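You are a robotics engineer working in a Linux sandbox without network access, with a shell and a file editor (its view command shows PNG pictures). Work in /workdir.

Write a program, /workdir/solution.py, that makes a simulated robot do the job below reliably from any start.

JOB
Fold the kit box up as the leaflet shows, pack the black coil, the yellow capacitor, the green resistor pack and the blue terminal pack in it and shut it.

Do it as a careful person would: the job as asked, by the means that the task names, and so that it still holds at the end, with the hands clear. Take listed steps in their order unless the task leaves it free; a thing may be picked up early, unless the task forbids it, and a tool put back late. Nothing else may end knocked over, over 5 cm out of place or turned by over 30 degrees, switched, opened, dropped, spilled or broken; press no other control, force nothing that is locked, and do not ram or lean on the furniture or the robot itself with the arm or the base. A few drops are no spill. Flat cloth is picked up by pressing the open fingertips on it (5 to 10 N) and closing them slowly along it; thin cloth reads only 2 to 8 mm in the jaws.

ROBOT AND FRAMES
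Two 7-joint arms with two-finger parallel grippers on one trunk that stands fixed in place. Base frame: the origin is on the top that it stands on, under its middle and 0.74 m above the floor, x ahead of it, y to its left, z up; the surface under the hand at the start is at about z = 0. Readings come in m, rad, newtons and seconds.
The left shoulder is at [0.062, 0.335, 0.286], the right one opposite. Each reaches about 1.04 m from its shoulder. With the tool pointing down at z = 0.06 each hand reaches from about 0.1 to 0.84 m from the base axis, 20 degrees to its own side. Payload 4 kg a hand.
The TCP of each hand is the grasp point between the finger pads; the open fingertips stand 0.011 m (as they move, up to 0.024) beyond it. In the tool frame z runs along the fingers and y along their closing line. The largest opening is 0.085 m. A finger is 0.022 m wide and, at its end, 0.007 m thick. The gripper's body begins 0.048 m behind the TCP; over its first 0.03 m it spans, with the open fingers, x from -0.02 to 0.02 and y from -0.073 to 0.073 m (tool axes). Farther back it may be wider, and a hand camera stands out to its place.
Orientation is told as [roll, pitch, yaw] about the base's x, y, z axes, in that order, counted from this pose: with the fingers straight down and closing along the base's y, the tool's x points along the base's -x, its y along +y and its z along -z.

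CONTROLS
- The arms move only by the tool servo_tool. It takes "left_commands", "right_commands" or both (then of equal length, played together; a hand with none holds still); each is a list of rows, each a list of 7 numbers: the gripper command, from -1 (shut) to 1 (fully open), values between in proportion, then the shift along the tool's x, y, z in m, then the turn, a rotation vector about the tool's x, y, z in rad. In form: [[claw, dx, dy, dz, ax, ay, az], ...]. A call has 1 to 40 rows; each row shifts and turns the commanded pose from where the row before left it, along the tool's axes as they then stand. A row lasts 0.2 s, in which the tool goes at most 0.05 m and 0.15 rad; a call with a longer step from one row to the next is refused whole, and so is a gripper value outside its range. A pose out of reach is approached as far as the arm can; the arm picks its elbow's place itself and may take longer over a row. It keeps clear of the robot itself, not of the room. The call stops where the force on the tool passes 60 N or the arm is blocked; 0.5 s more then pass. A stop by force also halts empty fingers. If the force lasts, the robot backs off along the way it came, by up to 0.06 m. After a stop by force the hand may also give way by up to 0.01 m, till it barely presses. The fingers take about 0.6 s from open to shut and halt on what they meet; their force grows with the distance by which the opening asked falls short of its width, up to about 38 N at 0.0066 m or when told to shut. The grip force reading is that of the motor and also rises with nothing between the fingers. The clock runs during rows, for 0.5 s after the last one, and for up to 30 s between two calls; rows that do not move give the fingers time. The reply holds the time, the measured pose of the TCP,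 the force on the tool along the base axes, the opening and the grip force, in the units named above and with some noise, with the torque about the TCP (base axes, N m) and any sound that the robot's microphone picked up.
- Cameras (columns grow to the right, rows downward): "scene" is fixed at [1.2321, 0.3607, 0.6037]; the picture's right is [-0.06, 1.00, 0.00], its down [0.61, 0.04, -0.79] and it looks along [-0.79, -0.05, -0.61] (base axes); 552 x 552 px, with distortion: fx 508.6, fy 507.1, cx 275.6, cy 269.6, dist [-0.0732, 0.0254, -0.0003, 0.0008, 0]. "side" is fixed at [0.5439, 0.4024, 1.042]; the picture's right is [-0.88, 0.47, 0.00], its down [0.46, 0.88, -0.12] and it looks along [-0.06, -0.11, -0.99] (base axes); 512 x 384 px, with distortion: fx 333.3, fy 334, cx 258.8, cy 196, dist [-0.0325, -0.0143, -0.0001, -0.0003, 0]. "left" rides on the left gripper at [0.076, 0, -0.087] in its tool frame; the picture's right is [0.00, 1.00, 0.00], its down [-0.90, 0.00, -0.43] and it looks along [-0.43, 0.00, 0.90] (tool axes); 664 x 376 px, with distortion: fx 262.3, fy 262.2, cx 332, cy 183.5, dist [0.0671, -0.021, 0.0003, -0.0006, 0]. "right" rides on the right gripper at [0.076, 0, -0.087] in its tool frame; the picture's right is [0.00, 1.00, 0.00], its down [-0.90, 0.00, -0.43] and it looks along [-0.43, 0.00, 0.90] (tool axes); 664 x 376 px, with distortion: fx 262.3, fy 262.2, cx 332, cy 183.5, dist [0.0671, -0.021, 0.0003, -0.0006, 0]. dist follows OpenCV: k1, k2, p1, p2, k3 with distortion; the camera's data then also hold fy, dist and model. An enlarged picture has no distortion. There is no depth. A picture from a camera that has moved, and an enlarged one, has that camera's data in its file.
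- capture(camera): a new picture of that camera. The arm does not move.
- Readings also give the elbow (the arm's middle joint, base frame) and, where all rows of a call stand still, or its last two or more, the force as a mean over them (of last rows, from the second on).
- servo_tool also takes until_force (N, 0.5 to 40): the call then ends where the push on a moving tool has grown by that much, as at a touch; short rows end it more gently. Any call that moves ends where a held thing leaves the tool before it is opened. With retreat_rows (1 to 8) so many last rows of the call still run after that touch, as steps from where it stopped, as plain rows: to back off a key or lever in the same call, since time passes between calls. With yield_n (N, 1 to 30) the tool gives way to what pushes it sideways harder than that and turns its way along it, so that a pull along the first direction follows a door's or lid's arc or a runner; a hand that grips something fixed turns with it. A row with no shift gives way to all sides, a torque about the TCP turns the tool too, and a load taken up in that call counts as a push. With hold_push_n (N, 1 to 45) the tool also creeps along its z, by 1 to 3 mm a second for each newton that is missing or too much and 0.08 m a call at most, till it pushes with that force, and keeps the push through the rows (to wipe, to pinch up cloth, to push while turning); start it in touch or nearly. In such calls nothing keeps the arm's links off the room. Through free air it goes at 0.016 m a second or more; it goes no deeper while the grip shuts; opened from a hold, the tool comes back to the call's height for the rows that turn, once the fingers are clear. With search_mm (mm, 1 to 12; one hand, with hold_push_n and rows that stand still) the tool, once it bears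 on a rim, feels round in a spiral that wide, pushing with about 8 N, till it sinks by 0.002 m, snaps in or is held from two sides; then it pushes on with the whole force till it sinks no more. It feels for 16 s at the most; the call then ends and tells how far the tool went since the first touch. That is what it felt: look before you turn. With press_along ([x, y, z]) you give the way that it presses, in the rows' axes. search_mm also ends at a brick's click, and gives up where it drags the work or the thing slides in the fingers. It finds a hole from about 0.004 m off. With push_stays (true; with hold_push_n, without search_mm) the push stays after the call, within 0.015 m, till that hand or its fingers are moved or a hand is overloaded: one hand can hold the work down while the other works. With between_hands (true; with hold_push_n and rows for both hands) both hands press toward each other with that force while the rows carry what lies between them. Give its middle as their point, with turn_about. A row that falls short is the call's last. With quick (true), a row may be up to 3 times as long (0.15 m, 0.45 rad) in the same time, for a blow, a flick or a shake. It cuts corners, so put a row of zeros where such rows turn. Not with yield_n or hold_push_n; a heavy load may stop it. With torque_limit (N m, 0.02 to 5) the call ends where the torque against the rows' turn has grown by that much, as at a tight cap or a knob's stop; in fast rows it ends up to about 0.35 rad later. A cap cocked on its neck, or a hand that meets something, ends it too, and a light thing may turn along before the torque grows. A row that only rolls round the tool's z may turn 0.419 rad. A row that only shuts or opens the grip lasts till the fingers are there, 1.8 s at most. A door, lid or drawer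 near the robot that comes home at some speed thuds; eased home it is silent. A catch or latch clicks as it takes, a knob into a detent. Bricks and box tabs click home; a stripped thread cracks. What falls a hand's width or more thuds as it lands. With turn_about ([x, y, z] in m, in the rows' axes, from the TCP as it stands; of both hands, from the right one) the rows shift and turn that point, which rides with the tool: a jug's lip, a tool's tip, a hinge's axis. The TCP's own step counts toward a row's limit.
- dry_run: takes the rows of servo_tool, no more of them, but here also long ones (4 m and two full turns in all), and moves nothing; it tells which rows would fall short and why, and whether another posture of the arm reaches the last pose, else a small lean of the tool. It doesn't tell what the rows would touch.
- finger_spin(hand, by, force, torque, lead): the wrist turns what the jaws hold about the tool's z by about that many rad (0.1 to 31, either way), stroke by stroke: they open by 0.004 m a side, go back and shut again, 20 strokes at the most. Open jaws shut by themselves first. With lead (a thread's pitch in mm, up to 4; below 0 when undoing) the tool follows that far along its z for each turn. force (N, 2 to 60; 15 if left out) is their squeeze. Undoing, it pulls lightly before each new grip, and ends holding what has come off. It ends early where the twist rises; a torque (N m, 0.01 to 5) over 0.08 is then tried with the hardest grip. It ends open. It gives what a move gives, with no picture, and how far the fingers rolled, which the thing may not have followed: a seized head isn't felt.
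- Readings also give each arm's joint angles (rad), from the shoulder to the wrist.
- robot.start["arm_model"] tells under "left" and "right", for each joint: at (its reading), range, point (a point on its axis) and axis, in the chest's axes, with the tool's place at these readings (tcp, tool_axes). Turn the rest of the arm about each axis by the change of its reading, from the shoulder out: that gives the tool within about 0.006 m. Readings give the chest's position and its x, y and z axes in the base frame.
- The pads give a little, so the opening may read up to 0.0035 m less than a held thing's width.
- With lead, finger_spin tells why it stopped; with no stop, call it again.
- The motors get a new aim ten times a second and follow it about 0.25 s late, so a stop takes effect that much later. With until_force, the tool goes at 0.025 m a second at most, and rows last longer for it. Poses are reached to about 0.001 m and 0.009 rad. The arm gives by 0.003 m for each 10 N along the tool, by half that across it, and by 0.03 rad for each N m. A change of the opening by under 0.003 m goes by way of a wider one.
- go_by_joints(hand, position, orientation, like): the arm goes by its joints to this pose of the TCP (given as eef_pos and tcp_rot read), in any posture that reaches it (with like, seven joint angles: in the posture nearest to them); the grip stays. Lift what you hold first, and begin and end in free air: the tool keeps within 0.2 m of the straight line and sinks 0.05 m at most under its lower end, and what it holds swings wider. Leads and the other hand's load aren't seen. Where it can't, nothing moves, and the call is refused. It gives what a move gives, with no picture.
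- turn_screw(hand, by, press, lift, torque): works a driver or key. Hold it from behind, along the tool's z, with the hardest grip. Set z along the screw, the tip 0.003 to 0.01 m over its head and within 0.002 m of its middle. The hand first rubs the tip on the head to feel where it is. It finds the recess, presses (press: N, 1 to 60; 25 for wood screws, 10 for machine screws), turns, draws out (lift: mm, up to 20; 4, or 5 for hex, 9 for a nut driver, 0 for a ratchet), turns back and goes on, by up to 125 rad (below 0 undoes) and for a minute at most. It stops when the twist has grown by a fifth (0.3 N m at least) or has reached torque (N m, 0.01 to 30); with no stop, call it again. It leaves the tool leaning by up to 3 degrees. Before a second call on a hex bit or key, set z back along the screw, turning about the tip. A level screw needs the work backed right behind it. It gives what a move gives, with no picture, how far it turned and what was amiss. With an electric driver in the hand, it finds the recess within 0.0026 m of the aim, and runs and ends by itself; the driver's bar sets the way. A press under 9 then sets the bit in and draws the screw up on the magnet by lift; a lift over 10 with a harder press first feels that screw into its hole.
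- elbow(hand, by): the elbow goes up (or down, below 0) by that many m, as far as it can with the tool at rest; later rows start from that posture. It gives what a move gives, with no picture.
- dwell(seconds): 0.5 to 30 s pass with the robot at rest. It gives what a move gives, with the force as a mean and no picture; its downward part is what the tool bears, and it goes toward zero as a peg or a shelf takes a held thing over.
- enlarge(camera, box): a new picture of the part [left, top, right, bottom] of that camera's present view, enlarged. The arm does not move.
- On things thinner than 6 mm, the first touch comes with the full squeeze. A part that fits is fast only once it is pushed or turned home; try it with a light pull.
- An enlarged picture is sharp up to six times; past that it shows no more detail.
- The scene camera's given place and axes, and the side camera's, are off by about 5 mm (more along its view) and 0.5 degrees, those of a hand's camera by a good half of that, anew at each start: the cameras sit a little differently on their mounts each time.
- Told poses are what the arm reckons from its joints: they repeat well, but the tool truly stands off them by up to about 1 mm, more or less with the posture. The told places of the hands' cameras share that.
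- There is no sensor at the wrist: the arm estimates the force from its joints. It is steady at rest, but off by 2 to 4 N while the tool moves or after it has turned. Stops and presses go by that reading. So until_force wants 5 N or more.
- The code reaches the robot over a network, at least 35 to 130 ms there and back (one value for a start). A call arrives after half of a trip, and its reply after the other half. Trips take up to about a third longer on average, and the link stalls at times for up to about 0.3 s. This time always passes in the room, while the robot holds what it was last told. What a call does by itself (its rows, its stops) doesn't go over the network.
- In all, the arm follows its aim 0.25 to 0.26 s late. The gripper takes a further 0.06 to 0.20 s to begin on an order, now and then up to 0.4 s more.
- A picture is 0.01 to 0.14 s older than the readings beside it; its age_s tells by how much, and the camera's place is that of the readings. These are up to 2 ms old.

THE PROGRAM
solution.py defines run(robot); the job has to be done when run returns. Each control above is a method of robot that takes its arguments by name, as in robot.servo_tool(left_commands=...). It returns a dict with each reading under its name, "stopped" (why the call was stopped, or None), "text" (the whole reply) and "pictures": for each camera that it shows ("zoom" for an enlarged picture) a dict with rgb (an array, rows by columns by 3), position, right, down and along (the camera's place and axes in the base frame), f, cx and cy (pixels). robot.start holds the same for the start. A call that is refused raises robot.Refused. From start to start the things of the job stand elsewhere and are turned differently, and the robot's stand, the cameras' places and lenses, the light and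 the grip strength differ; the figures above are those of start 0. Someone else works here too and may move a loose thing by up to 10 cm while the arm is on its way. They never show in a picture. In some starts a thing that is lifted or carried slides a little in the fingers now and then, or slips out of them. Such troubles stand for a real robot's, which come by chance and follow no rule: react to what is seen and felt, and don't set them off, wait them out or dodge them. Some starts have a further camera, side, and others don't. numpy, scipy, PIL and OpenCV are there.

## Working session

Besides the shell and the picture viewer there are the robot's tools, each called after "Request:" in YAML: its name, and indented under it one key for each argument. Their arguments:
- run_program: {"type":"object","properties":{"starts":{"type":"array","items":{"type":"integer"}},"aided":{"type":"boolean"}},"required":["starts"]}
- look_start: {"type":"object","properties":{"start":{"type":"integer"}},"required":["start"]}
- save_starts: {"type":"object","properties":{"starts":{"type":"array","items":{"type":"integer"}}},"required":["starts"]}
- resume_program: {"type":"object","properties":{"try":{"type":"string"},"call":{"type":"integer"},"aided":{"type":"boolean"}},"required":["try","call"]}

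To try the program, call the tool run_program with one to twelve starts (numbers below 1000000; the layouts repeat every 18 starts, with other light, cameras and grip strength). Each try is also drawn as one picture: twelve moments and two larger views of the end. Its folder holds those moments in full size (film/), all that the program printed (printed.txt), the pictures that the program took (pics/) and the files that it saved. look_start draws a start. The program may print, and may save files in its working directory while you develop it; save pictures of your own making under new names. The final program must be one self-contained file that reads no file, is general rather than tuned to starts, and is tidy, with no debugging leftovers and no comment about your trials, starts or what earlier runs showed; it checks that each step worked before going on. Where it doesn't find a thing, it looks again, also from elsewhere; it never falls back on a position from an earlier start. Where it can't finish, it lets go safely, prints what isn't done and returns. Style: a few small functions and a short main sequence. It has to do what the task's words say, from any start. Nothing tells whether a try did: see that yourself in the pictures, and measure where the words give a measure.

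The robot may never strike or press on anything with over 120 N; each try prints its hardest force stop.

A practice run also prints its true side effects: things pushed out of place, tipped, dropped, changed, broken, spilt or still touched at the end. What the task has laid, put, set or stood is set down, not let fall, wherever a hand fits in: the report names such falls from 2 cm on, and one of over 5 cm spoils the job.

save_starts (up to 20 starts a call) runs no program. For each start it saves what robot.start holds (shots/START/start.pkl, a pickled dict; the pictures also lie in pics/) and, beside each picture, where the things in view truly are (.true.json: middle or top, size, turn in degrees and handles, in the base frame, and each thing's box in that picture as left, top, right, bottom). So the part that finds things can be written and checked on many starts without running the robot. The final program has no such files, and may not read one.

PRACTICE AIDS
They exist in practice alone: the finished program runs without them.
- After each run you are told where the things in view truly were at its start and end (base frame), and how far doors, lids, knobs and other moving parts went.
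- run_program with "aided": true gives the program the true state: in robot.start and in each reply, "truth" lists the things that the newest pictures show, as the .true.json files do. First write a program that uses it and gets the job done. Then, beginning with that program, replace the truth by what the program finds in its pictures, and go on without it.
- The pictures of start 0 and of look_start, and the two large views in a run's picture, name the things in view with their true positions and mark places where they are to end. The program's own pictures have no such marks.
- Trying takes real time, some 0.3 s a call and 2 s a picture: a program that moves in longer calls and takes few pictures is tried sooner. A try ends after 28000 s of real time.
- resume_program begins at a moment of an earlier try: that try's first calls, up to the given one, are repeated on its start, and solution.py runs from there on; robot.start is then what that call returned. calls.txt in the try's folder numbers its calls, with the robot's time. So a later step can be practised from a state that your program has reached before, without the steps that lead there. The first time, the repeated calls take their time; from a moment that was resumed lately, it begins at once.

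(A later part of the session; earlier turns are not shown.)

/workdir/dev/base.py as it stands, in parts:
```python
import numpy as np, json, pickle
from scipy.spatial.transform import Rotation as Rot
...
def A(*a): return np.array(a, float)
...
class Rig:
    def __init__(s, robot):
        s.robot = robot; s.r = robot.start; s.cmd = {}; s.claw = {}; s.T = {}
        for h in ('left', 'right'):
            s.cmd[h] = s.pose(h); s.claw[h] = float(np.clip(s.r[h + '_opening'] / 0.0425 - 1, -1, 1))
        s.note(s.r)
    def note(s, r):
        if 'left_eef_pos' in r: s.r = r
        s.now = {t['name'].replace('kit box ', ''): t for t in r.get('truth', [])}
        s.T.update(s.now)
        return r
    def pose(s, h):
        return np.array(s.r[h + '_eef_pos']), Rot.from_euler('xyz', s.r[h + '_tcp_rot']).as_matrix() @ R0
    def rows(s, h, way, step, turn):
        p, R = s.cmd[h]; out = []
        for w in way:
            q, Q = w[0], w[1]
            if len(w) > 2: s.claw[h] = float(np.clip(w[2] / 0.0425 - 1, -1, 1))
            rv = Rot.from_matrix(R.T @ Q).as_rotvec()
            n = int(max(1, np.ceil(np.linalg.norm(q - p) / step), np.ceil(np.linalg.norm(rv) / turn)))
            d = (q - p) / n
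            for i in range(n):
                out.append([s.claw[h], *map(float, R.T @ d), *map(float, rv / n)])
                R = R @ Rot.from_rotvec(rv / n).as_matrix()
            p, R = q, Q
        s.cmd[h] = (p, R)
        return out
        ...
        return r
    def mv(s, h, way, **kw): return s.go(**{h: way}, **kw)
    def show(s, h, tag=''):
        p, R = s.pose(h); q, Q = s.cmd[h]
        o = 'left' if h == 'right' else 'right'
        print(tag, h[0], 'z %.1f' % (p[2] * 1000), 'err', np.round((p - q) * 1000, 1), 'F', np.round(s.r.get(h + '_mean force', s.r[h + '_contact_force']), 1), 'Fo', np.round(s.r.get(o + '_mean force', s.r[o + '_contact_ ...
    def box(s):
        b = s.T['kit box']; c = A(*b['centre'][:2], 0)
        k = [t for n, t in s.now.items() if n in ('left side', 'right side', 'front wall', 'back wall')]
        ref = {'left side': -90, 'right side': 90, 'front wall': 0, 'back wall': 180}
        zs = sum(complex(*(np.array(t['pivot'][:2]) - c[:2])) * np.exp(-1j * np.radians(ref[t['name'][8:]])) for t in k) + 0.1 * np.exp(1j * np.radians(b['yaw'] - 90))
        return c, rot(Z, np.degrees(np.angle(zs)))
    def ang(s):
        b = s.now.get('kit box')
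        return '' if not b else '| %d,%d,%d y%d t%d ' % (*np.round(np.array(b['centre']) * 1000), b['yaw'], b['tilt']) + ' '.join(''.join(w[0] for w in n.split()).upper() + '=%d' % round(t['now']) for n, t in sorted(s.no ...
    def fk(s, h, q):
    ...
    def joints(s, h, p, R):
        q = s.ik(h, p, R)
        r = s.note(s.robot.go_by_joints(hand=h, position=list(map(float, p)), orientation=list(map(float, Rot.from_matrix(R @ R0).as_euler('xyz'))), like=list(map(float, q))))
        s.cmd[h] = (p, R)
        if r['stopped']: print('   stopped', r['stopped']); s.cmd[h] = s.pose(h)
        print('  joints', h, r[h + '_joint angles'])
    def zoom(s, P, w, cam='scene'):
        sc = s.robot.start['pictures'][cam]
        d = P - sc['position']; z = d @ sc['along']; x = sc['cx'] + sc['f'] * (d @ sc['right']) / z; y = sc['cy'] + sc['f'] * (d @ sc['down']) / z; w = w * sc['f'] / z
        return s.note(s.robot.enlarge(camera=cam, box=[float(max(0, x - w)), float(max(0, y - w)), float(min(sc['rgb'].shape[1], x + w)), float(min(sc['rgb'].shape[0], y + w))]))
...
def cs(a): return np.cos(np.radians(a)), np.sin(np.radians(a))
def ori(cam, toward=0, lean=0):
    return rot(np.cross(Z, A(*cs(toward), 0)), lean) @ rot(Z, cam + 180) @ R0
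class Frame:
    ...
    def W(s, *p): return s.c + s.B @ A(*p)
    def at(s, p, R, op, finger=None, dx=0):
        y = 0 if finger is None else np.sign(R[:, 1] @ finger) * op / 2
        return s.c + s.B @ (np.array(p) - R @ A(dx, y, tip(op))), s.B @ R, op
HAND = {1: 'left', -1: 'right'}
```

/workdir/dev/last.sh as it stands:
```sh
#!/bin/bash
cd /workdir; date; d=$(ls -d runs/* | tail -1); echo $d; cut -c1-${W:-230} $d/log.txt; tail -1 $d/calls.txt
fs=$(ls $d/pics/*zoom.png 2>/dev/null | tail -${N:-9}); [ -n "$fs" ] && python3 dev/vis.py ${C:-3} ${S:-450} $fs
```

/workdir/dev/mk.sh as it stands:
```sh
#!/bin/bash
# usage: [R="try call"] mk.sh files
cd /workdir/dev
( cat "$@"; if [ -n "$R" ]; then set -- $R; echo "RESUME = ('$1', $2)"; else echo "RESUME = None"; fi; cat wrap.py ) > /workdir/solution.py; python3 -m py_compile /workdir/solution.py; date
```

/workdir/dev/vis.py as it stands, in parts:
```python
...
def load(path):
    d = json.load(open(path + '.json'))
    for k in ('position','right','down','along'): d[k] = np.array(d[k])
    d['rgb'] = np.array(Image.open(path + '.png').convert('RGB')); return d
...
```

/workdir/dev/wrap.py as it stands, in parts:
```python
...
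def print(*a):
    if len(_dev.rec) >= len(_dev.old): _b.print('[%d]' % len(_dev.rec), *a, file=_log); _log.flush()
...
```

```bash
cd /workdir; python3 -c "
import pickle,numpy as np
np.set_printoptions(precision=3,suppress=True,linewidth=200)
s=pickle.load(open('shots/13/start.pkl','rb'))
print([k for k in s])
for h in ('left','right'):
  m=s['arm_model'][h]
  for k in m: print(h,k,np.array(m[k]).tolist())
"; cat tmp/tab.py; python3 tmp/tab.py $(seq 0 17)
```

```text
['stopped', 'text', 'time', 'left_eef_pos', 'left_tcp_rot', 'left_contact_force', 'left_ft_torque', 'left_opening', 'left_gripper_force', 'left_joint angles', 'left_elbow', 'right_eef_pos', 'right_tcp_rot', 'right_contact_force', 'right_ft_torque', 'right_opening', 'right_gripper_force', 'right_joint angles', 'right_elbow', 'chest position', 'chest axes', 'pictures', 'arm_model']
left at [2.05408, -0.77248, 1.26833, 1.7284, 0.73339, 1.66295, 2.32932]
left range [[-3.05433, 3.05433], [-2.19911, 2.19911], [-3.05433, 3.05433], [0.03491, 2.53073], [-3.05433, 3.05433], [-2.04204, 2.04204], [-3.05433, 3.05433]]
left point [[0.06, 0.33, -0.1283], [0.0648, 0.3275, 0.0], [0.1386, 0.4546, 0.1507], [0.2031, 0.5816, 0.3056], [0.3424, 0.4282, 0.3292], [0.415, 0.3517, 0.339], [0.415, 0.3515, 0.1716]]
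left axis [[0.0, 0.0, -1.0], [0.8855, -0.4646, 0.0], [0.3243, 0.618, 0.7162], [0.5814, 0.467, -0.6663], [0.6861, -0.7216, 0.0928], [0.7247, 0.6891, 0.0004], [0.0008, -0.0002, -1.0]]
left slides [False, False, False, False, False, False, False]
left tcp [0.4151, 0.3515, 0.0295]
left tool_axes [[-1.0, -0.0017, -0.0008], [-0.0017, 1.0, -0.0003], [0.0008, -0.0002, -1.0]]
right at [0.79395, 0.34715, -0.00122, 1.39591, 0.00052, 1.39766, 2.34555]
right range [[-3.05433, 3.05433], [-2.19911, 2.19911], [-3.05433, 3.05433], [0.03491, 2.53073], [-3.05433, 3.05433], [-2.04204, 2.04204], [-3.05433, 3.05433]]
right point [[0.06, -0.33, -0.1283], [0.0638, -0.3338, 0.0], [0.1186, -0.2872, 0.1979], [0.1642, -0.2317, 0.3957], [0.3034, -0.0806, 0.36], [0.3763, -0.006, 0.3419], [0.3763, -0.0057, 0.1744]]
right axis [[0.0, 0.0, 1.0], [-0.7131, 0.701, 0.0], [-0.2385, -0.2426, -0.9404], [-0.7139, 0.7002, 0.0004], [-0.6898, -0.7034, 0.1713], [-0.714, 0.7001, 0.0], [-0.0007, -0.0007, 1.0]]
right slides [False, False, False, False, False, False, False]
right tcp [0.3764, -0.0056, 0.0323]
right tool_axes [[-1.0, 0.0008, -0.0007], [0.0008, 1.0, 0.0007], [0.0007, 0.0007, -1.0]]
import json,pickle,glob,sys
import numpy as np
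for s in map(int,sys.argv[1:]):
    T={}
    for f in glob.glob(f'shots/{s}/pics/*.true.json'):
        for t in json.load(open(f))['things']: T[t['name']]=t
    st=pickle.load(open(f'shots/{s}/start.pkl','rb'))
    b=T['kit box']
    print(s,'box',b['centre'][:2],b['size'],b['yaw'],'leaf',T.get('leaflet',{}).get('centre'),T.get('leaflet',{}).get('yaw'),'L',np.round(st['left_eef_pos'],2),'R',np.round(st['right_eef_pos'],2),list(st['pictures']), np.round(st['pictures']['scene']['position'],2))
    print('    ',[(n.split()[0],T[n]['centre'][:2],T[n]['size'],T[n]['yaw']) for n in ['black coil','yellow capacitor','green resistor pack','blue terminal pack']])
    if s in (0,14): print([n for n in T]); print(st['arm_model']['left']['point'][:2],st['arm_model']['right']['point'][:2])
0 box [0.441, 0.256] [0.173, 0.183, 0.003] 79.0 leaf [0.285, -0.081, 0.133] 171.0 L [0.49 0.4  0.23] R [ 0.37 -0.04  0.33] ['scene', 'right', 'left', 'side'] [1.23 0.36 0.6 ]
     [('black', [0.754, 0.173], [0.048, 0.048, 0.021], 13.0), ('yellow', [0.563, 0.056], [0.046, 0.032, 0.021], 18.0), ('green', [0.832, 0.217], [0.066, 0.036, 0.018], -118.0), ('blue', [0.732, 0.311], [0.062, 0.044, 0.021], -125.0)]
['kit box', 'black coil', 'kit box inside', 'yellow capacitor', 'green resistor pack', 'blue terminal pack', 'kit box right side', 'kit box right front ear', 'leaflet', 'kit box right back ear', 'kit box front wall', 'kit box wall top', 'kit box back wall', 'kit box inner wall', 'kit box right lid wing', 'kit box left side']
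[[0.06, 0.33, -0.1283], [0.0618, 0.3351, 0.0]] [[0.06, -0.33, -0.1283], [0.0633, -0.3342, 0.0]]
1 box [0.549, 0.078] [0.173, 0.183, 0.003] 81.0 leaf [0.438, -0.198, 0.133] 162.0 L [0.48 0.44 0.33] R [ 0.38 -0.02  0.28] ['scene', 'right', 'left', 'side'] [1.31 0.04 0.59]
     [('black', [0.891, 0.221], [0.048, 0.048, 0.021], 21.0), ('yellow', [0.579, 0.272], [0.046, 0.032, 0.021], 99.0), ('green', [0.716, 0.324], [0.066, 0.036, 0.018], -76.0), ('blue', [0.793, 0.225], [0.062, 0.044, 0.021], -70.0)]
2 box [0.536, 0.144] [0.173, 0.183, 0.003] 69.0 leaf [0.354, -0.155, 0.133] 161.0 L [0.47 0.42 0.29] R [ 0.37 -0.05  0.3 ] ['scene', 'right', 'left', 'side'] [1.26 0.16 0.83]
     [('black', [0.73, 0.288], [0.048, 0.048, 0.021], -51.0), ('yellow', [0.875, 0.283], [0.046, 0.032, 0.021], -164.0), ('green', [0.86, 0.196], [0.066, 0.036, 0.018], 43.0), ('blue', [0.75, -0.039], [0.062, 0.044, 0.021], -109.0)]
3 box [0.424, 0.256] [0.173, 0.183, 0.003] 94.0 leaf [0.366, -0.174, 0.133] -165.0 L [0.49 0.52 0.27] R [ 0.46 -0.04  0.24] ['scene', 'right', 'left', 'side'] [0.85 0.63 0.87]
     [('black', [0.76, 0.326], [0.048, 0.048, 0.021], 74.0), ('yellow', [0.835, 0.236], [0.046, 0.032, 0.021], 94.0), ('green', [0.581, 0.018], [0.066, 0.036, 0.018], 162.0), ('blue', [0.763, 0.163], [0.062, 0.044, 0.021], 13.0)]
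4 box [0.482, 0.212] [0.173, 0.183, 0.003] 77.0 leaf [0.403, -0.131, 0.133] 167.0 L [0.52 0.43 0.26] R [ 0.38 -0.01  0.34] ['scene', 'right', 'left', 'side'] [1.18 0.46 0.79]
     [('black', [0.652, 0.359], [0.048, 0.048, 0.021], 101.0), ('yellow', [0.724, 0.289], [0.046, 0.032, 0.021], -51.0), ('green', [0.765, 0.186], [0.066, 0.036, 0.018], 142.0), ('blue', [0.908, 0.165], [0.062, 0.044, 0.021], -5.0)]
5 box [0.507, 0.277] [0.173, 0.183, 0.003] 87.0 leaf [0.362, -0.141, 0.133] 162.0 L [0.49 0.36 0.26] R [ 0.37 -0.04  0.33] ['scene', 'right', 'left', 'side'] [1.28 0.12 0.59]
     [('black', [0.75, 0.239], [0.048, 0.048, 0.021], -98.0), ('yellow', [0.824, 0.111], [0.046, 0.032, 0.021], 104.0), ('green', [0.676, 0.087], [0.066, 0.036, 0.018], 18.0), ('blue', [0.706, -0.032], [0.062, 0.044, 0.021], -65.0)]
6 box [0.419, 0.249] [0.173, 0.183, 0.003] 81.0 leaf [0.359, -0.157, 0.133] 174.0 L [0.4  0.38 0.29] R [0.38 0.01 0.32] ['scene', 'right', 'left', 'side'] [1.02 0.37 0.85]
     [('black', [0.651, 0.328], [0.048, 0.048, 0.021], -100.0), ('yellow', [0.767, 0.242], [0.046, 0.032, 0.021], -162.0), ('green', [0.672, 0.182], [0.066, 0.036, 0.018], -23.0), ('blue', [0.783, -0.011], [0.062, 0.044, 0.021], -166.0)]
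7 box [0.452, 0.237] [0.173, 0.183, 0.003] 89.0 leaf [0.478, -0.181, 0.133] -177.0 L [0.49 0.4  0.26] R [ 0.46 -0.05  0.24] ['scene', 'right', 'left', 'side'] [1.22 0.57 1.1 ]
     [('black', [0.83, 0.121], [0.048, 0.048, 0.021], 162.0), ('yellow', [0.731, 0.347], [0.046, 0.032, 0.021], -172.0), ('green', [0.74, 0.248], [0.066, 0.036, 0.018], 57.0), ('blue', [0.712, 0.123], [0.062, 0.044, 0.021], -46.0)]
8 box [0.416, 0.11] [0.173, 0.183, 0.003] 95.0 leaf [0.444, -0.209, 0.133] 170.0 L [0.45 0.3  0.27] R [ 0.46 -0.07  0.24] ['scene', 'right', 'left', 'side'] [1.26 0.5  1.19]
     [('black', [0.761, 0.21], [0.048, 0.048, 0.021], -153.0), ('yellow', [0.644, 0.302], [0.046, 0.032, 0.021], 7.0), ('green', [0.899, 0.128], [0.066, 0.036, 0.018], 92.0), ('blue', [0.77, 0.08], [0.062, 0.044, 0.021], 93.0)]
9 box [0.309, 0.172] [0.173, 0.183, 0.003] 78.0 leaf [0.403, -0.103, 0.133] 179.0 L [0.46 0.42 0.23] R [ 0.38 -0.02  0.26] ['scene', 'right', 'left', 'side'] [0.95 0.44 0.89]
     [('black', [0.683, 0.205], [0.048, 0.048, 0.021], 141.0), ('yellow', [0.596, 0.213], [0.046, 0.032, 0.021], 49.0), ('green', [0.788, 0.245], [0.066, 0.036, 0.018], 19.0), ('blue', [0.797, 0.158], [0.062, 0.044, 0.021], 137.0)]
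10 box [0.361, 0.112] [0.173, 0.183, 0.003] -72.0 leaf [0.419, -0.223, 0.133] 173.0 L [0.37 0.28 0.32] R [ 0.37 -0.05  0.31] ['scene', 'right', 'left', 'side'] [1.24 0.29 0.69]
     [('black', [0.572, 0.338], [0.048, 0.048, 0.021], 161.0), ('yellow', [0.795, 0.232], [0.046, 0.032, 0.021], -164.0), ('green', [0.812, 0.023], [0.066, 0.036, 0.018], 164.0), ('blue', [0.712, 0.323], [0.062, 0.044, 0.021], 0.0)]
11 box [0.401, 0.199] [0.173, 0.183, 0.003] 111.0 leaf [0.481, -0.17, 0.133] -167.0 L [0.44 0.4  0.34] R [ 0.38 -0.02  0.32] ['scene', 'right', 'left', 'side'] [1.26 0.72 1.06]
     [('black', [0.717, 0.117], [0.048, 0.048, 0.021], 64.0), ('yellow', [0.731, 0.205], [0.046, 0.032, 0.021], 20.0), ('green', [0.837, 0.072], [0.066, 0.036, 0.018], 6.0), ('blue', [0.708, 0.296], [0.062, 0.044, 0.021], -154.0)]
12 box [0.454, 0.191] [0.173, 0.183, 0.003] 99.0 leaf [0.438, -0.114, 0.133] 176.0 L [0.47 0.42 0.33] R [ 0.38 -0.01  0.26] ['scene', 'right', 'left', 'side'] [1.15 0.55 0.81]
     [('black', [0.88, 0.17], [0.048, 0.048, 0.021], -13.0), ('yellow', [0.726, 0.343], [0.046, 0.032, 0.021], -178.0), ('green', [0.817, 0.308], [0.066, 0.036, 0.018], -8.0), ('blue', [0.723, 0.031], [0.062, 0.044, 0.021], 65.0)]
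13 box [0.428, 0.177] [0.173, 0.183, 0.003] 86.0 leaf [0.405, -0.159, 0.133] 173.0 L [0.42 0.35 0.32] R [ 0.38 -0.01  0.32] ['scene', 'right', 'left', 'side'] [1.09 0.6  0.77]
     [('black', [0.666, 0.323], [0.048, 0.048, 0.021], -84.0), ('yellow', [0.771, 0.206], [0.046, 0.032, 0.021], -178.0), ('green', [0.731, 0.107], [0.066, 0.036, 0.018], -41.0), ('blue', [0.886, 0.166], [0.062, 0.044, 0.021], 166.0)]
14 box [0.225, 0.102] [0.173, 0.183, 0.003] -4.0 leaf None None L [ 0.38 -0.01  0.25] R [ 0.42 -0.55  0.29] ['scene', 'right', 'left', 'side'] [0.47 1.11 1.49]
     [('black', [0.195, -0.278], [0.048, 0.048, 0.021], 140.0), ('yellow', [0.032, -0.225], [0.046, 0.032, 0.021], -175.0), ('green', [0.287, -0.277], [0.066, 0.036, 0.018], -53.0), ('blue', [0.049, -0.144], [0.062, 0.044, 0.021], -24.0)]
['kit box', 'black coil', 'kit box inside', 'yellow capacitor', 'green resistor pack', 'blue terminal pack', 'kit box right front ear', 'kit box right side', 'kit box front wall', 'kit box wall top', 'kit box inner wall', 'kit box right back ear', 'kit box back wall', 'kit box left front ear', 'kit box left side', 'kit box right lid wing']
[[0.06, 0.33, -0.1283], [0.0642, 0.3333, 0.0]] [[0.06, -0.33, -0.1283], [0.0592, -0.3353, 0.0]]
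15 box [0.463, 0.136] [0.173, 0.183, 0.003] 111.0 leaf [0.487, -0.188, 0.133] -176.0 L [0.46 0.3  0.33] R [ 0.46 -0.06  0.24] ['scene', 'right', 'left', 'side'] [1.05 0.71 0.72]
     [('black', [0.857, 0.16], [0.048, 0.048, 0.021], -135.0), ('yellow', [0.732, 0.119], [0.046, 0.032, 0.021], 72.0), ('green', [0.829, 0.3], [0.066, 0.036, 0.018], 130.0), ('blue', [0.773, 0.207], [0.062, 0.044, 0.021], -76.0)]
16 box [0.447, 0.194] [0.173, 0.183, 0.003] 76.0 leaf [0.445, -0.163, 0.133] 176.0 L [0.55 0.43 0.25] R [ 0.38 -0.02  0.3 ] ['scene', 'right', 'left', 'side'] [1.29 0.63 1.04]
     [('black', [0.731, 0.055], [0.048, 0.048, 0.021], 102.0), ('yellow', [0.883, 0.121], [0.046, 0.032, 0.021], -98.0), ('green', [0.825, 0.307], [0.066, 0.036, 0.018], -178.0), ('blue', [0.794, 0.195], [0.062, 0.044, 0.021], 120.0)]
17 box [0.5, 0.187] [0.173, 0.183, 0.003] 58.0 leaf [0.34, -0.135, 0.133] -164.0 L [0.48 0.34 0.28] R [ 0.37 -0.08  0.33] ['scene', 'right', 'left', 'side'] [0.99 0.89 1.1 ]
     [('black', [0.738, 0.192], [0.048, 0.048, 0.021], -125.0), ('yellow', [0.818, 0.229], [0.046, 0.032, 0.021], -68.0), ('green', [0.761, 0.088], [0.066, 0.036, 0.018], -79.0), ('blue', [0.835, 0.062], [0.062, 0.044, 0.021], 114.0)]
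```

```bash
cd /workdir/dev; python3 - <<'E'
s=open('base.py').read()
a=s.index("    def rows(s, h, way, step, turn):"); b=s.index("    def mv(s, h")
new='''    def dense(s, h, way, step, turn):
        p, R = s.cmd[h]; op = s.op[h]; out = []
        for w in way:
            q, Q = w[0], w[1]; o = w[2] if len(w) > 2 else op
            rv = Rot.from_matrix(R.T @ Q).as_rotvec()
            n = int(max(1, np.ceil(np.linalg.norm(q - p) / step), np.ceil(np.linalg.norm(rv) / turn)))
            out += [(p + (q - p) * i / n, R @ Rot.from_rotvec(rv * i / n).as_matrix(), o) for i in range(1, n + 1)]
            p, R, op = q, Q, o
        return out
    def row(s, h, q, Q, op):
        p, R = s.cmd[h]; s.cmd[h] = (q, Q); s.op[h] = op
        return [float(np.clip(op / 0.0425 - 1, -1, 1)), *map(float, R.T @ (q - p)), *map(float, Rot.from_matrix(R.T @ Q).as_rotvec())]
    def go(s, step=0.04, turn=0.14, left=None, right=None, **kw):
        ways = {h: s.dense(h, w or [s.cmd[h]], step, turn) for h, w in (('left', left), ('right', right)) if w or not kw}
        n = max(map(len, ways.values()))
        for w in ways.values(): w += w[-1:] * (n - len(w))
        for i in range(0, n, 40):
            r = s.note(s.robot.servo_tool(**{h + '_commands': [s.row(h, *x) for x in w[i:i + 40]] for h, w in ways.items()}, **kw))
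            for k in r:
                if k not in s.robot.start and 'mean' not in k and 'allow' not in k and 'stopped' not in k and 'still pressing' not in k: print('   NOTE', k, r[k])
            if r['stopped'] or 'out of reach' in r['text']:
                print('   stopped:', str(r['stopped'])[:150])
                for h in ways: s.cmd[h] = s.pose(h)
                if 'held thing' in str(r['stopped']):
                    k = min(n - 1, i + int(re.search(r'row (\\d+)', r['stopped']).group(1)) - 1)
                    return s.go(step, turn, **{h: w[k:] for h, w in ways.items()}, **kw)
                break
        return r
'''
s=s[:a]+new+s[b:]
s=s.replace("import numpy as np, json, pickle","import numpy as np, json, pickle, re").replace("s.claw = {}","s.op = {}").replace("s.claw[h] = float(np.clip(s.r[h + '_opening'] / 0.0425 - 1, -1, 1))","s.op[h] = min(0.085, s.r[h + '_opening'])")
open('base.py','w').write(s)
E
cat > s25.py <<'E'
def holdpose(F, sg, z, u=0, v=0.045, op=0.05):
    return F.at((u, sg * v, z), ori(sg * 90, sg * 90, 13), op, dx=0.008)
def down(F, sg, **kw): return [holdpose(F, sg, z, **kw) for z in (0.08, 0.04, 0.012, 0.007, 0.005, 0.002, -0.004, -0.012)]
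def up(F, sg, **kw): return [holdpose(F, sg, z, op=0.06, **kw) for z in (0.0, 0.01, 0.08)]
def nail(F, deg, t=0):
    """closed fingers, flat side toward the box; returns P(d, z)"""
    n = A(*cs(deg), 0); R = ori(deg)
    return lambda d, z: F.at(n * d + np.cross(Z, n) * t + Z * z, R, 0, dx=-0.011)
def arc(P, hinge, r, angles): return [P(hinge + r * cs(a)[0], 0.0003 + r * cs(a)[1]) for a in angles]
def hook(g, h, P, hinge, edge):
    r = edge - hinge - 0.010
    g.mv(h, [P(edge + 0.008, z) for z in (0.06, 0.012, 0.003, 0.0, -0.0005)] + [P(edge + d, -0.0003) for d in (0.004, -0.001, -0.006, -0.010, -0.010)]); g.show(h, 'edge')
    g.mv(h, arc(P, hinge, r, (3, 8, 14, 21, 28, 36, 44, 52, 58))); g.show(h, 'lift')
    g.mv(h, arc(P, hinge, r + 0.012, (58,)) + [P(edge + 0.006, 0.055), P(edge + 0.008, 0.02), P(edge + 0.008, 0.003)]); g.show(h, 'rest')
def side(g, F, sg):
    h = HAND[sg]; P = nail(F, sg * 90)
    hook(g, h, P, 0.0864, 0.1382)
    g.mv(h, arc(P, 0.0864, 0.046, (4,)) + arc(P, 0.0864, 0.040, (15, 30, 45, 60, 75, 90, 105, 118, 128, 134, 136))); g.show(h, 'over')
    g.mv(h, arc(P, 0.0864, 0.046, (110, 90)) + [P(0.095, 0.08)]); g.show(h, 'rel')
def ears(g, F, sg):
    h = HAND[sg]; R = ori(sg * 90)
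    for end in (-1, 1):
        def E(a, r=0.036, z=0.026):
            c, s = cs(a); d = 0.0015 + 0.008 * abs(s) + 0.011 * abs(c)
            return F.at((end * (0.088 + r * c + d * s), sg * (0.092 - r * s + d * c), z), R, 0)
        g.mv(h, [E(-40, z=0.085), E(-40, z=0.075), E(-40), E(-30)] + [E(a) for a in (0, 20, 40, 60, 80, 100, 115, 130, 140)]); g.show(h, 'ear')
        g.mv(h, [E(115), E(90, z=0.04), E(70, z=0.085)]); g.show(h, 'rel')
def steps23(g, F):
    g.joints('left', *holdpose(F, 1, 0.2)[:2])
    over = lambda sg: nail(F, sg * 90)(0.146, 0.08)
    g.go(left=[over(1)], right=[F.at((0, -0.16, 0.3), ori(100), 0.05), F.at((0, -0.1, 0.2), ori(0), 0.05)] + down(F, -1))
    side(g, F, 1)
    g.go(right=up(F, -1) + [over(-1)], left=[holdpose(F, 1, 0.08, v=0.08)] * 3 + down(F, 1)); g.show('left')
    side(g, F, -1); ears(g, F, -1)
    g.go(left=up(F, 1) + [F.at((-0.1, 0.12, 0.085), ori(90), 0)], right=down(F, -1, u=-0.02)); g.show('right')
    ears(g, F, 1)
def step4(g, F):
    h = 'left'; P = nail(F, 0, 0.0)
    g.mv(h, [P(0.2055, 0.085)])
    hook(g, h, P, 0.146, 0.1975)
    g.mv(h, arc(P, 0.146, 0.046, (4,)) + arc(P, 0.146, 0.038, (20, 35))); g.show(h, 'under')
    g.mv(h, arc(P, 0.0913, 0.083, (25, 35, 45))); g.show(h, 'arc')
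    g.mv(h, arc(P, 0.0913, 0.075, (55,)) + [P(0.125, 0.055), P(0.115, 0.045)]); g.show(h, 'arc')
    g.mv(h, [P(0.105, 0.044), P(0.092, 0.044)], step=0.012); g.show(h, 'up')
    g.zoom(F.W(0.06, 0, 0.04), 0.14)
    g.mv(h, [P(0.12, 0.05), P(0.18, 0.06), P(0.18, 0.1)]); g.show(h, 'rel')
E
cat > e4.py <<'E'
def step5(g, F):
    h = 'left'
    P = lambda u, z, lean, op: F.at((u, 0.0, z), ori(90, 0, lean), op, X)
    g.mv(h, [P(0.21, 0.1, 10, 0.04), P(0.2, 0.05, 30, 0.04)]); g.show(h, 'behind')
    for k, w in enumerate(((0.15, 0.05, 30, 0.04), (0.12, 0.05, 30, 0.04), (0.105, 0.047, 30, 0.04), (0.093, 0.044, 30, 0.04), (0.093, 0.038, 15, 0.04), (0.093, 0.03, 0, 0.036), (0.093, 0.024, 0, 0.028), (0.093, 0.02, 0, 0.021), (0.093, 0.02, 0, 0.015), (0.093, 0.02, 0, 0.011), (0.091, 0.02, 0, 0.006))):
        g.mv(h, [P(*w)] * 2, step=0.012); g.show(h, w)
        if k in (1, 3, 5, 7, 10): g.zoom(F.W(0.06, 0, 0.04), 0.13)
    g.mv(h, [P(0.103, 0.024, 0, 0.03)] * 2 + [P(0.103, 0.12, 0, 0.03)]); g.show(h, 'rel')
def run(robot):
    g = Rig(robot); F = Frame(*g.box())
    g.zoom(F.W(0.03, 0, 0.0), 0.14)
    steps23(g, F)
    g.zoom(F.W(0.03, 0, 0.04), 0.16)
    step4(g, F)
    step5(g, F)
    g.zoom(F.W(0.03, 0, 0.04), 0.16)
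E
./mk.sh base.py s25.py e4.py
```

```text
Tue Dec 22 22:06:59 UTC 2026
```

Request:
run_program:
  starts: [13]
  aided: true

```text
start 13: the program ran to its end; ended at 112 s after 54 calls; force stops 0; side effects: kit is still touched; picture: runs/013_start13/film.png
truly, at the start (base frame, m): kit box middle [0.428, 0.177, 0.002], turned 86.0 degrees; black coil middle [0.666, 0.323, 0.011], turned -84.0 degrees; kit box inside top [0.426, 0.177, 0.003], turned 86.0 degrees; yellow capacitor middle [0.771, 0.206, 0.011], turned -178.0 degrees; green resistor pack middle [0.731, 0.107, 0.009], turned -41.0 degrees; blue terminal pack middle [0.886, 0.166, 0.011], turned 166.0 degrees; leaflet middle [0.405, -0.159, 0.133], turned 173.0 degrees; kit box right side middle [0.437, 0.289, 0.002], turned to 0.0 degrees (shut 90.0, open 0.0); kit box left side middle [0.419, 0.065, 0.002], turned to 0.0 degrees (shut 90.0, open 0.0); kit box right back ear middle [0.32, 0.298, 0.002], turned to 0.0 degrees (shut 90.0, open 0.0); kit box left back ear middle [0.303, 0.074, 0.002], turned to 0.0 degrees (shut 90.0, open 0.0); kit box right front ear middle [0.554, 0.28, 0.002], turned to -0.0 degrees (shut 90.0, open 0.0); kit box left front ear middle [0.536, 0.056, 0.002], turned to -0.0 degrees (shut 90.0, open 0.0); kit box back wall middle [0.311, 0.186, 0.002], turned to -0.0 degrees (shut 90.0, open 0.0); kit box left lid wing middle [0.188, 0.093, 0.002], turned to 0.0 degrees (shut 90.0, open 0.0); kit box right lid wing middle [0.204, 0.297, 0.002], turned to 0.0 degrees (shut 90.0, open 0.0)
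truly, at the end (base frame, m): kit box middle [0.427, 0.181, 0.002], turned 86.0 degrees; black coil middle [0.666, 0.323, 0.011], turned -84.0 degrees; kit box inside top [0.425, 0.181, 0.003], turned 86.0 degrees; yellow capacitor middle [0.771, 0.206, 0.011], turned -178.0 degrees; green resistor pack middle [0.731, 0.107, 0.009], turned -41.0 degrees; blue terminal pack middle [0.886, 0.166, 0.011], turned 166.0 degrees; kit box left side middle [0.42, 0.083, 0.024], turned to 63.2 degrees (shut 90.0, open 0.0); kit box left back ear middle [0.322, 0.114, 0.036], turned to 66.5 degrees (shut 90.0, open 0.0); kit box back wall middle [0.31, 0.189, 0.002], turned to 0.2 degrees (shut 90.0, open 0.0); kit box left front ear middle [0.521, 0.1, 0.037], turned to 67.8 degrees (shut 90.0, open 0.0); kit box inner wall middle [0.581, 0.17, 0.034], turned to 53.4 degrees (shut 90.0, open 0.0); kit box right front ear middle [0.532, 0.247, 0.036], turned to 66.6 degrees (shut 90.0, open 0.0); kit box right side middle [0.434, 0.278, 0.025], turned to 63.8 degrees (shut 90.0, open 0.0); kit box right back ear middle [0.333, 0.262, 0.036], turned to 65.7 degrees (shut 90.0, open 0.0); kit box front wall middle [0.544, 0.172, 0.004], turned to 5.6 degrees (shut 90.0, open 0.0); kit box wall top middle [0.572, 0.17, 0.008], turned to 18.0 degrees (shut 90.0, open 0.0)
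truly, parts that move: kit box right side turns from 90 (shut) to 0 (open) degrees: 0 at the start, 0 to 134.4 on the way, 63.8 at the end; kit box left side turns from 90 (shut) to 0 (open) degrees: 0 at the start, 0 to 134.5 on the way, 63.2 at the end; kit box right back ear turns from 90 (shut) to 0 (open) degrees: 0 at the start, -0.5 to 131.4 on the way, 65.7 at the end; kit box left back ear turns from 90 (shut) to 0 (open) degrees: 0 at the start, -0.6 to 132.9 on the way, 66.5 at the end; kit box right front ear turns from 90 (shut) to 0 (open) degrees: -0 at the start, -0.5 to 133.1 on the way, 66.6 at the end; kit box left front ear turns from 90 (shut) to 0 (open) degrees: -0 at the start, -0.6 to 135.2 on the way, 67.8 at the end; kit box back wall turns from 90 (shut) to 0 (open) degrees: -0 at the start, -0 to 0.2 on the way, 0.2 at the end; kit box left lid wing turns from 90 (shut) to 0 (open) degrees: 0 at the start, 0 to 0 on the way, 0 at the end
```

```bash
cd /workdir/dev; ./last.sh
```

```text
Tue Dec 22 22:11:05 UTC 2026
runs/013_start13
[2]   joints left [0.148, 0.267, 0.052, 1.868, -0.281, 1.018, -1.442]
[5] edge l z 24.2 err [0.7 8.6 0.1] F [ 2.3 13.2 -1.5] Fo [ 1. -7. 27.] op 0.0 | 428,177,2 y85 t0 
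[6] lift l z 65.4 err [1.  7.9 5.2] F [ 0.9 12.1  9.7] Fo [ 1. -8. 27.] op 0.0 | 428,176,1 y85 t0 RS=54
[7] rest l z 27.2 err [-0.3  0.5 -0.2] F [ 3.7 -2.3 -4.6] Fo [ 1. -8. 28.] op 0.0 | 428,176,2 y85 t0 RS=23
[8] over l z 54.0 err [-0.6  2.3  1.5] F [1.7 0.4 2.4] Fo [ 1. -8. 28.] op 0.0 | 428,176,2 y85 t0 RS=134
[9] rel l z 104.8 err [-0.1  0.2  0.4] F [ 3.6 -4.1 -2.1] Fo [ 1. -8. 28.] op 0.0 | 428,176,2 y85 t0 RS=68
[10]  l z 24.5 err [ 0.8 -0.8 14. ] F [-2.7 -3.7 30.7] Fo [ 4. -0.  4.] op 53.6 | 428,176,2 y85 t0 RS=68
[11] edge r z 24.4 err [ 0.5 -9.   0.3] F [  1.4 -16.1   8.4] Fo [-2. -4. 31.] op 0.0 | 429,177,2 y85 t0 RS=68
[12] lift r z 64.2 err [ 1.6 -9.   4. ] F [  0.2 -15.   14.5] Fo [-1.  1. 31.] op 0.0 | 429,178,1 y86 t0 LS=52 RS=68
[13] rest r z 27.6 err [ 0.6 -1.1  0.2] F [ 4.6 -0.1  4. ] Fo [-2.  1. 30.] op 0.0 | 429,178,1 y86 t0 LS=22 RS=68
[14] over r z 54.5 err [-0.  -1.2  2. ] F [ 2.8 -4.3  7.2] Fo [-2.  2. 29.] op 0.0 | 429,178,1 y86 t0 LS=134 RS=68
[15] rel r z 105.2 err [0.2 0.6 0.8] F [ 3.4 -0.6  3.5] Fo [-3.  2. 30.] op 0.0 | 429,178,1 y86 t0 LS=68 RS=68
[16] ear r z 51.0 err [0.5 0.2 0.6] F [4.2 0.  5. ] Fo [-2.  0. 29.] op 0.0 | 430,178,1 y86 t0 LBE=133 LS=68 RS=68
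[17] rel r z 110.0 err [ 0.6 -0.1  0.6] F [ 5.3 -0.1  3. ] Fo [-2.  0. 30.] op 0.0 | 430,178,1 y86 t0 LBE=67 LS=64 RS=68
[18] ear r z 51.1 err [0.5 0.5 0.7] F [ 5.4 -0.1  3. ] Fo [-2. -1. 32.] op 0.0 | 430,178,1 y86 t0 LBE=67 LFE=135 LS=67 RS=68
[19] rel r z 110.3 err [ 0.5 -0.1  0.9] F [3.6 1.1 4.8] Fo [-1. -0. 32.] op 0.0 | 430,178,1 y86 t0 LBE=67 LFE=68 LS=63 RS=68
[20]  r z 24.7 err [ 1.9  0.2 14.2] F [ 0.9 -4.8 27. ] Fo [ 1. -3. -2.] op 52.6 | 429,178,2 y86 t0 LBE=67 LFE=68 LS=63 RS=68
[21] ear l z 50.2 err [-0.1 -0.2 -0.2] F [ 0.9 -6.7 -1.8] Fo [ 1. -4. 27.] op 0.0 | 429,178,2 y86 t0 LBE=67 LFE=68 LS=63 RBE=131 RS=70
[22] rel l z 109.4 err [-0.3  0.6 -0. ] F [ 4.5 -3.6 -2.9] Fo [ 1. -4. 27.] op 0.0 | 429,179,2 y86 t0 LBE=67 LFE=68 LS=63 RBE=66 RS=64
[23] ear l z 51.2 err [-0.1 -0.5  0.8] F [ 2.3 -3.  -1. ] Fo [ 2. -4. 26.] op 0.0 | 429,179,2 y86 t0 LBE=67 LFE=68 LS=63 RBE=66 RFE=133 RS=68
[24] rel l z 108.6 err [ 0.1  0.2 -0.8] F [ 1.4 -3.  -4.3] Fo [ 2. -4. 26.] op 0.0 | 429,179,2 y86 t0 LBE=67 LFE=68 LS=63 RBE=66 RFE=67 RS=64
[27] edge l z 27.3 err [9.3 1.6 3.2] F [15.7 -3.7 -1.5] Fo [ 0. -4. 26.] op 0.0 | 427,180,2 y86 t0 FW=1 LBE=67 LFE=68 LS=63 RBE=66 RFE=67 RS=64
[28] lift l z 66.8 err [8.  1.7 6.9] F [14.  -4.6  4.4] Fo [-1. -4. 26.] op 0.0 | 426,180,1 y86 t0 IW=35 LBE=67 LFE=68 LS=63 RBE=66 RFE=67 RS=64 WT=20
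[29] rest l z 28.0 err [-0.3 -0.2  0.6] F [ 3.6 -4.1 -4.6] Fo [-1. -4. 26.] op 0.0 | 426,180,2 y86 t0 IW=12 LBE=67 LFE=68 LS=63 RBE=66 RFE=67 RS=64 WT=5
[30] under l z 50.9 err [ 3.9 -0.4  4.4] F [ 8.4 -6.2 -0.5] Fo [-0. -4. 26.] op 0.0 | 426,180,1 y86 t0 IW=32 LBE=67 LFE=68 LS=63 RBE=66 RFE=67 RS=64 WT=16
[31] arc l z 84.1 err [ 1.2 -0.2  0.7] F [ 4.9 -6.  -2.5] Fo [-0. -4. 26.] op 0.0 | 426,180,2 y86 t0 FW=21 IW=38 LBE=67 LFE=68 LS=63 RBE=66 RFE=67 RS=64 WT=22
[32] arc l z 71.7 err [ 2.4 -0.3  2.3] F [ 6.1 -6.6  0.2] Fo [-0. -4. 26.] op 0.0 | 426,180,2 y86 t0 FW=16 IW=77 LBE=67 LFE=74 LS=63 RBE=66 RFE=74 RS=64 WT=43
[33] up l z 69.6 err [0.8 0.  1.2] F [ 4.4 -4.   1.1] Fo [-0. -4. 26.] op 0.0 | 426,180,2 y86 t0 FW=7 IW=95 LBE=67 LFE=73 LS=63 RBE=66 RFE=73 RS=64 WT=38
[35] rel l z 124.8 err [-0.   0.2  0.4] F [ 2.2 -5.2 -3.8] Fo [-0. -3. 26.] op 0.0 | 427,180,2 y86 t0 FW=4 IW=47 LBE=67 LFE=68 LS=63 RBE=66 RFE=67 RS=64 WT=19
[36]    NOTE left hand out of reach, approached as far as the arm can row 15 (row 15: joint 6 at its end (1 is at the shoulder); short by 0.004 m and 0.035 rad)
[36]    stopped: None
[36] behind l z 83.5 err [0. 0. 0.] F [ 2.5 -4.8 -0.3] Fo [-0. -3. 26.] op 40.0 | 427,180,2 y86 t0 FW=4 IW=47 LBE=67 LFE=68 LS=63 RBE=66 RFE=67 RS=64 WT=19
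[37] (0.15, 0.05, 30, 0.04) l z 79.7 err [-0.2  0.5 -0.1] F [ 1.6 -3.3 -1.6] Fo [-0. -3. 26.] op 40.0 | 427,181,2 y86 t0 FW=7 IW=56 LBE=67 LFE=68 LS=63 RBE=66 RFE=67 RS=64 WT=22
[38] (0.12, 0.05, 30, 0.04) l z 80.5 err [0.2 0.7 0.7] F [ 5.  -4.1  1. ] Fo [ 0. -3. 26.] op 40.0 | 427,181,2 y86 t0 FW=14 IW=81 LBE=67 LFE=68 LS=63 RBE=66 RFE=67 RS=64 WT=33
[40] (0.105, 0.047, 30, 0.04) l z 77.5 err [0.2 1.  0.7] F [ 4.6 -2.9 -0.7] Fo [ 0. -3. 26.] op 40.3 | 427,181,2 y86 t0 FW=15 IW=93 LBE=67 LFE=79 LS=63 RBE=66 RFE=79 RS=64 WT=37
[41] (0.093, 0.044, 30, 0.04) l z 74.7 err [0.3 0.5 0.9] F [ 6.2 -4.7  0.6] Fo [ 0. -3. 26.] op 40.0 | 427,181,2 y86 t0 FW=10 IW=99 LBE=67 LFE=77 LS=63 RBE=66 RFE=77 RS=64 WT=35
[43] (0.093, 0.038, 15, 0.04) l z 65.1 err [-0.5  0.9 -0.1] F [ 2.7 -4.6 -0.5] Fo [ 0. -3. 26.] op 40.0 | 427,181,2 y86 t0 FW=6 IW=54 LBE=66 LFE=68 LS=63 RBE=66 RFE=67 RS=64 WT=18
[44] (0.093, 0.03, 0, 0.036) l z 53.4 err [-0.6  0.1  0.1] F [ 3.1 -4.8 -2.1] Fo [ 0. -3. 26.] op 36.0 | 427,181,2 y86 t0 FW=6 IW=54 LBE=66 LFE=68 LS=63 RBE=66 RFE=67 RS=64 WT=18
[46] (0.093, 0.024, 0, 0.028) l z 47.9 err [-0.1  0.9 -0.2] F [ 1.  -3.  -2.2] Fo [ 0. -3. 26.] op 28.1 | 427,181,2 y86 t0 FW=6 IW=54 LBE=66 LFE=68 LS=63 RBE=66 RFE=67 RS=64 WT=18
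[47] (0.093, 0.02, 0, 0.021) l z 44.5 err [0.4 0.6 0. ] F [ 2.8 -3.7 -2. ] Fo [ 0. -3. 26.] op 20.9 | 427,181,2 y86 t0 FW=6 IW=54 LBE=66 LFE=68 LS=63 RBE=66 RFE=67 RS=64 WT=18
[49] (0.093, 0.02, 0, 0.015) l z 44.7 err [0.4 0.3 0. ] F [ 1.4 -4.4  0. ] Fo [ 0. -3. 26.] op 15.1 | 427,181,2 y86 t0 FW=6 IW=53 LBE=66 LFE=68 LS=63 RBE=66 RFE=67 RS=64 WT=18
[50] (0.093, 0.02, 0, 0.011) l z 45.0 err [-0.3  0.2  0.3] F [ 1.5 -2.9 -1.9] Fo [ 1. -3. 26.] op 11.2 | 427,181,2 y86 t0 FW=6 IW=53 LBE=66 LFE=68 LS=63 RBE=66 RFE=67 RS=64 WT=18
[51] (0.091, 0.02, 0, 0.006) l z 44.4 err [-0.3  0.5 -0.2] F [ 3.6 -2.5 -2.2] Fo [ 1. -3. 25.] op 6.8 | 427,181,2 y86 t0 FW=6 IW=53 LBE=66 LFE=68 LS=63 RBE=66 RFE=67 RS=64 WT=18
[53] rel l z 144.0 err [-0.4  0.6  0.1] F [ 0.2 -4.5 -1.6] Fo [ 1. -3. 25.] op 29.5 | 427,181,2 y86 t0 FW=6 IW=53 LBE=66 LFE=68 LS=63 RBE=66 RFE=67 RS=64 WT=18
54 111.5 s enlarge
```

```bash
cd /workdir/dev; python3 - <<'E'
s=open('s25.py').read()
a=s.index("    g.mv(h, arc(P, 0.0913, 0.075, (55,))")
s=s[:a]+'''    g.mv(h, [P(0.151, 0.03), P(0.151, 0.01), P(0.150, 0.003), P(0.146, 0.003), P(0.141, 0.003), P(0.14, 0.004)]); g.show(h, 'corner')
    g.mv(h, arc(P, 0.0913, 0.048, (10, 20, 30, 40))); g.show(h, 'arc')
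    g.mv(h, arc(P, 0.0913, 0.046, (52, 64, 76, 88, 90))); g.show(h, 'up')
    g.zoom(F.W(0.06, 0, 0.04), 0.14)
    g.mv(h, [P(0.12, 0.045), P(0.17, 0.04)]); g.show(h, 'rel')
'''
open('s25.py','w').write(s)
E
cat > e4.py <<'E'
def step5(g, F):
    h = 'left'
    P = lambda u, z, lean, op: F.at((u, 0.0, z), ori(90, 0, lean), op, X)
    K = lambda u, z: P(u + 0.0222, z - 0.006, 15, 0.016)
    g.mv(h, [P(0.2, 0.035, 5, 0.016), K(0.16, 0.03)]); g.show(h, 'behind')
    g.mv(h, [K(0.135, 0.03)] + arc(K, 0.0913, 0.048, (45, 60, 75, 88))); g.show(h, 'up')
    for w in ((0.091, 0.055), (0.086, 0.057), (0.076, 0.0575)):
        g.mv(h, [K(*w)] * 2); g.show(h, w)
    g.zoom(F.W(0.06, 0, 0.04), 0.13)
    for k, w in enumerate(((0.093, 0.047, 20, 0.024), (0.093, 0.044, 15, 0.038), (0.093, 0.036, 5, 0.038), (0.093, 0.03, 0, 0.035), (0.093, 0.024, 0, 0.028), (0.093, 0.02, 0, 0.021), (0.093, 0.02, 0, 0.015), (0.093, 0.02, 0, 0.011), (0.091, 0.02, 0, 0.006))):
        g.mv(h, [P(*w)] * 2, step=0.012); g.show(h, w)
        if k in (1, 3, 5, 8): g.zoom(F.W(0.06, 0, 0.04), 0.13)
    g.mv(h, [P(0.103, 0.024, 0, 0.03)] * 2 + [P(0.103, 0.12, 0, 0.03)]); g.show(h, 'rel')
def run(robot):
    g = Rig(robot); F = Frame(*g.box())
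    g.zoom(F.W(0.03, 0, 0.0), 0.14)
    steps23(g, F)
    g.zoom(F.W(0.03, 0, 0.04), 0.16)
    step4(g, F)
    step5(g, F)
    g.zoom(F.W(0.03, 0, 0.04), 0.16)
E
sed -i "s/for n, t in sorted(s.now.items()) if abs(t.get('now', 0)) > 0.6)/for n, t in sorted(s.now.items()) if abs(t.get('now', 0)) > 0.6 and 'back ear' not in n)/" base.py
R="013_start13 31" ./mk.sh base.py s25.py e4.py
```

```text
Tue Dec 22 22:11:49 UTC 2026
```

Request:
resume_program:
  try: "013_start13"
  call: 31
  aided: true

```text
start 13: the program ran to its end; ended at 136 s after 39 calls; force stops 0; side effects: kit is still touched; picture: runs/014_start13/film.png
truly, at the start (base frame, m): kit box middle [0.428, 0.177, 0.002], turned 86.0 degrees; black coil middle [0.666, 0.323, 0.011], turned -84.0 degrees; kit box inside top [0.426, 0.177, 0.003], turned 86.0 degrees; yellow capacitor middle [0.771, 0.206, 0.011], turned -178.0 degrees; green resistor pack middle [0.731, 0.107, 0.009], turned -41.0 degrees; blue terminal pack middle [0.886, 0.166, 0.011], turned 166.0 degrees; leaflet middle [0.405, -0.159, 0.133], turned 173.0 degrees; kit box right side middle [0.437, 0.289, 0.002], turned to 0.0 degrees (shut 90.0, open 0.0); kit box left side middle [0.419, 0.065, 0.002], turned to 0.0 degrees (shut 90.0, open 0.0); kit box right back ear middle [0.32, 0.298, 0.002], turned to 0.0 degrees (shut 90.0, open 0.0); kit box left back ear middle [0.303, 0.074, 0.002], turned to 0.0 degrees (shut 90.0, open 0.0); kit box right front ear middle [0.554, 0.28, 0.002], turned to -0.0 degrees (shut 90.0, open 0.0); kit box left front ear middle [0.536, 0.056, 0.002], turned to -0.0 degrees (shut 90.0, open 0.0); kit box back wall middle [0.311, 0.186, 0.002], turned to -0.0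 degrees (shut 90.0, open 0.0); kit box left lid wing middle [0.188, 0.093, 0.002], turned to 0.0 degrees (shut 90.0, open 0.0); kit box right lid wing middle [0.204, 0.297, 0.002], turned to 0.0 degrees (shut 90.0, open 0.0)
truly, at the end (base frame, m): kit box middle [0.426, 0.182, 0.001], turned 85.0 degrees; black coil middle [0.666, 0.323, 0.011], turned -84.0 degrees; kit box inside top [0.424, 0.182, 0.003], turned 85.0 degrees; yellow capacitor middle [0.771, 0.206, 0.011], turned -178.0 degrees; green resistor pack middle [0.731, 0.107, 0.009], turned -41.0 degrees; blue terminal pack middle [0.886, 0.166, 0.011], turned 166.0 degrees; kit box left side middle [0.418, 0.085, 0.025], turned to 67.3 degrees (shut 90.0, open 0.0); kit box inner wall middle [0.55, 0.172, 0.07], turned to 44.6 degrees (shut 90.0, open 0.0); kit box left back ear middle [0.321, 0.118, 0.035], turned to 66.4 degrees (shut 90.0, open 0.0); kit box wall top middle [0.553, 0.171, 0.042], turned to 9.5 degrees (shut 90.0, open 0.0); kit box back wall middle [0.309, 0.191, 0.002], turned to 0.2 degrees (shut 90.0, open 0.0); kit box left front ear middle [0.519, 0.103, 0.036], turned to 68.3 degrees (shut 90.0, open 0.0); kit box front wall middle [0.534, 0.173, 0.021], turned to 47.8 degrees (shut 90.0, open 0.0); kit box right front ear middle [0.53, 0.245, 0.036], turned to 68.3 degrees (shut 90.0, open 0.0); kit box right side middle [0.433, 0.278, 0.025], turned to 67.4 degrees (shut 90.0, open 0.0); kit box right back ear middle [0.332, 0.262, 0.035], turned to 65.6 degrees (shut 90.0, open 0.0)
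truly, parts that move: kit box right side turns from 90 (shut) to 0 (open) degrees: 0 at the start, 0 to 134.4 on the way, 67.4 at the end; kit box left side turns from 90 (shut) to 0 (open) degrees: 0 at the start, 0 to 134.5 on the way, 67.3 at the end; kit box right back ear turns from 90 (shut) to 0 (open) degrees: 0 at the start, -0.5 to 131.4 on the way, 65.6 at the end; kit box left back ear turns from 90 (shut) to 0 (open) degrees: 0 at the start, -0.6 to 132.9 on the way, 66.4 at the end; kit box right front ear turns from 90 (shut) to 0 (open) degrees: -0 at the start, -0.5 to 133.1 on the way, 68.3 at the end; kit box left front ear turns from 90 (shut) to 0 (open) degrees: -0 at the start, -0.6 to 135.2 on the way, 68.3 at the end; kit box back wall turns from 90 (shut) to 0 (open) degrees: -0 at the start, -0 to 0.2 on the way, 0.2 at the end; kit box left lid wing turns from 90 (shut) to 0 (open) degrees: 0 at the start, 0 to 0 on the way, 0 at the end
```

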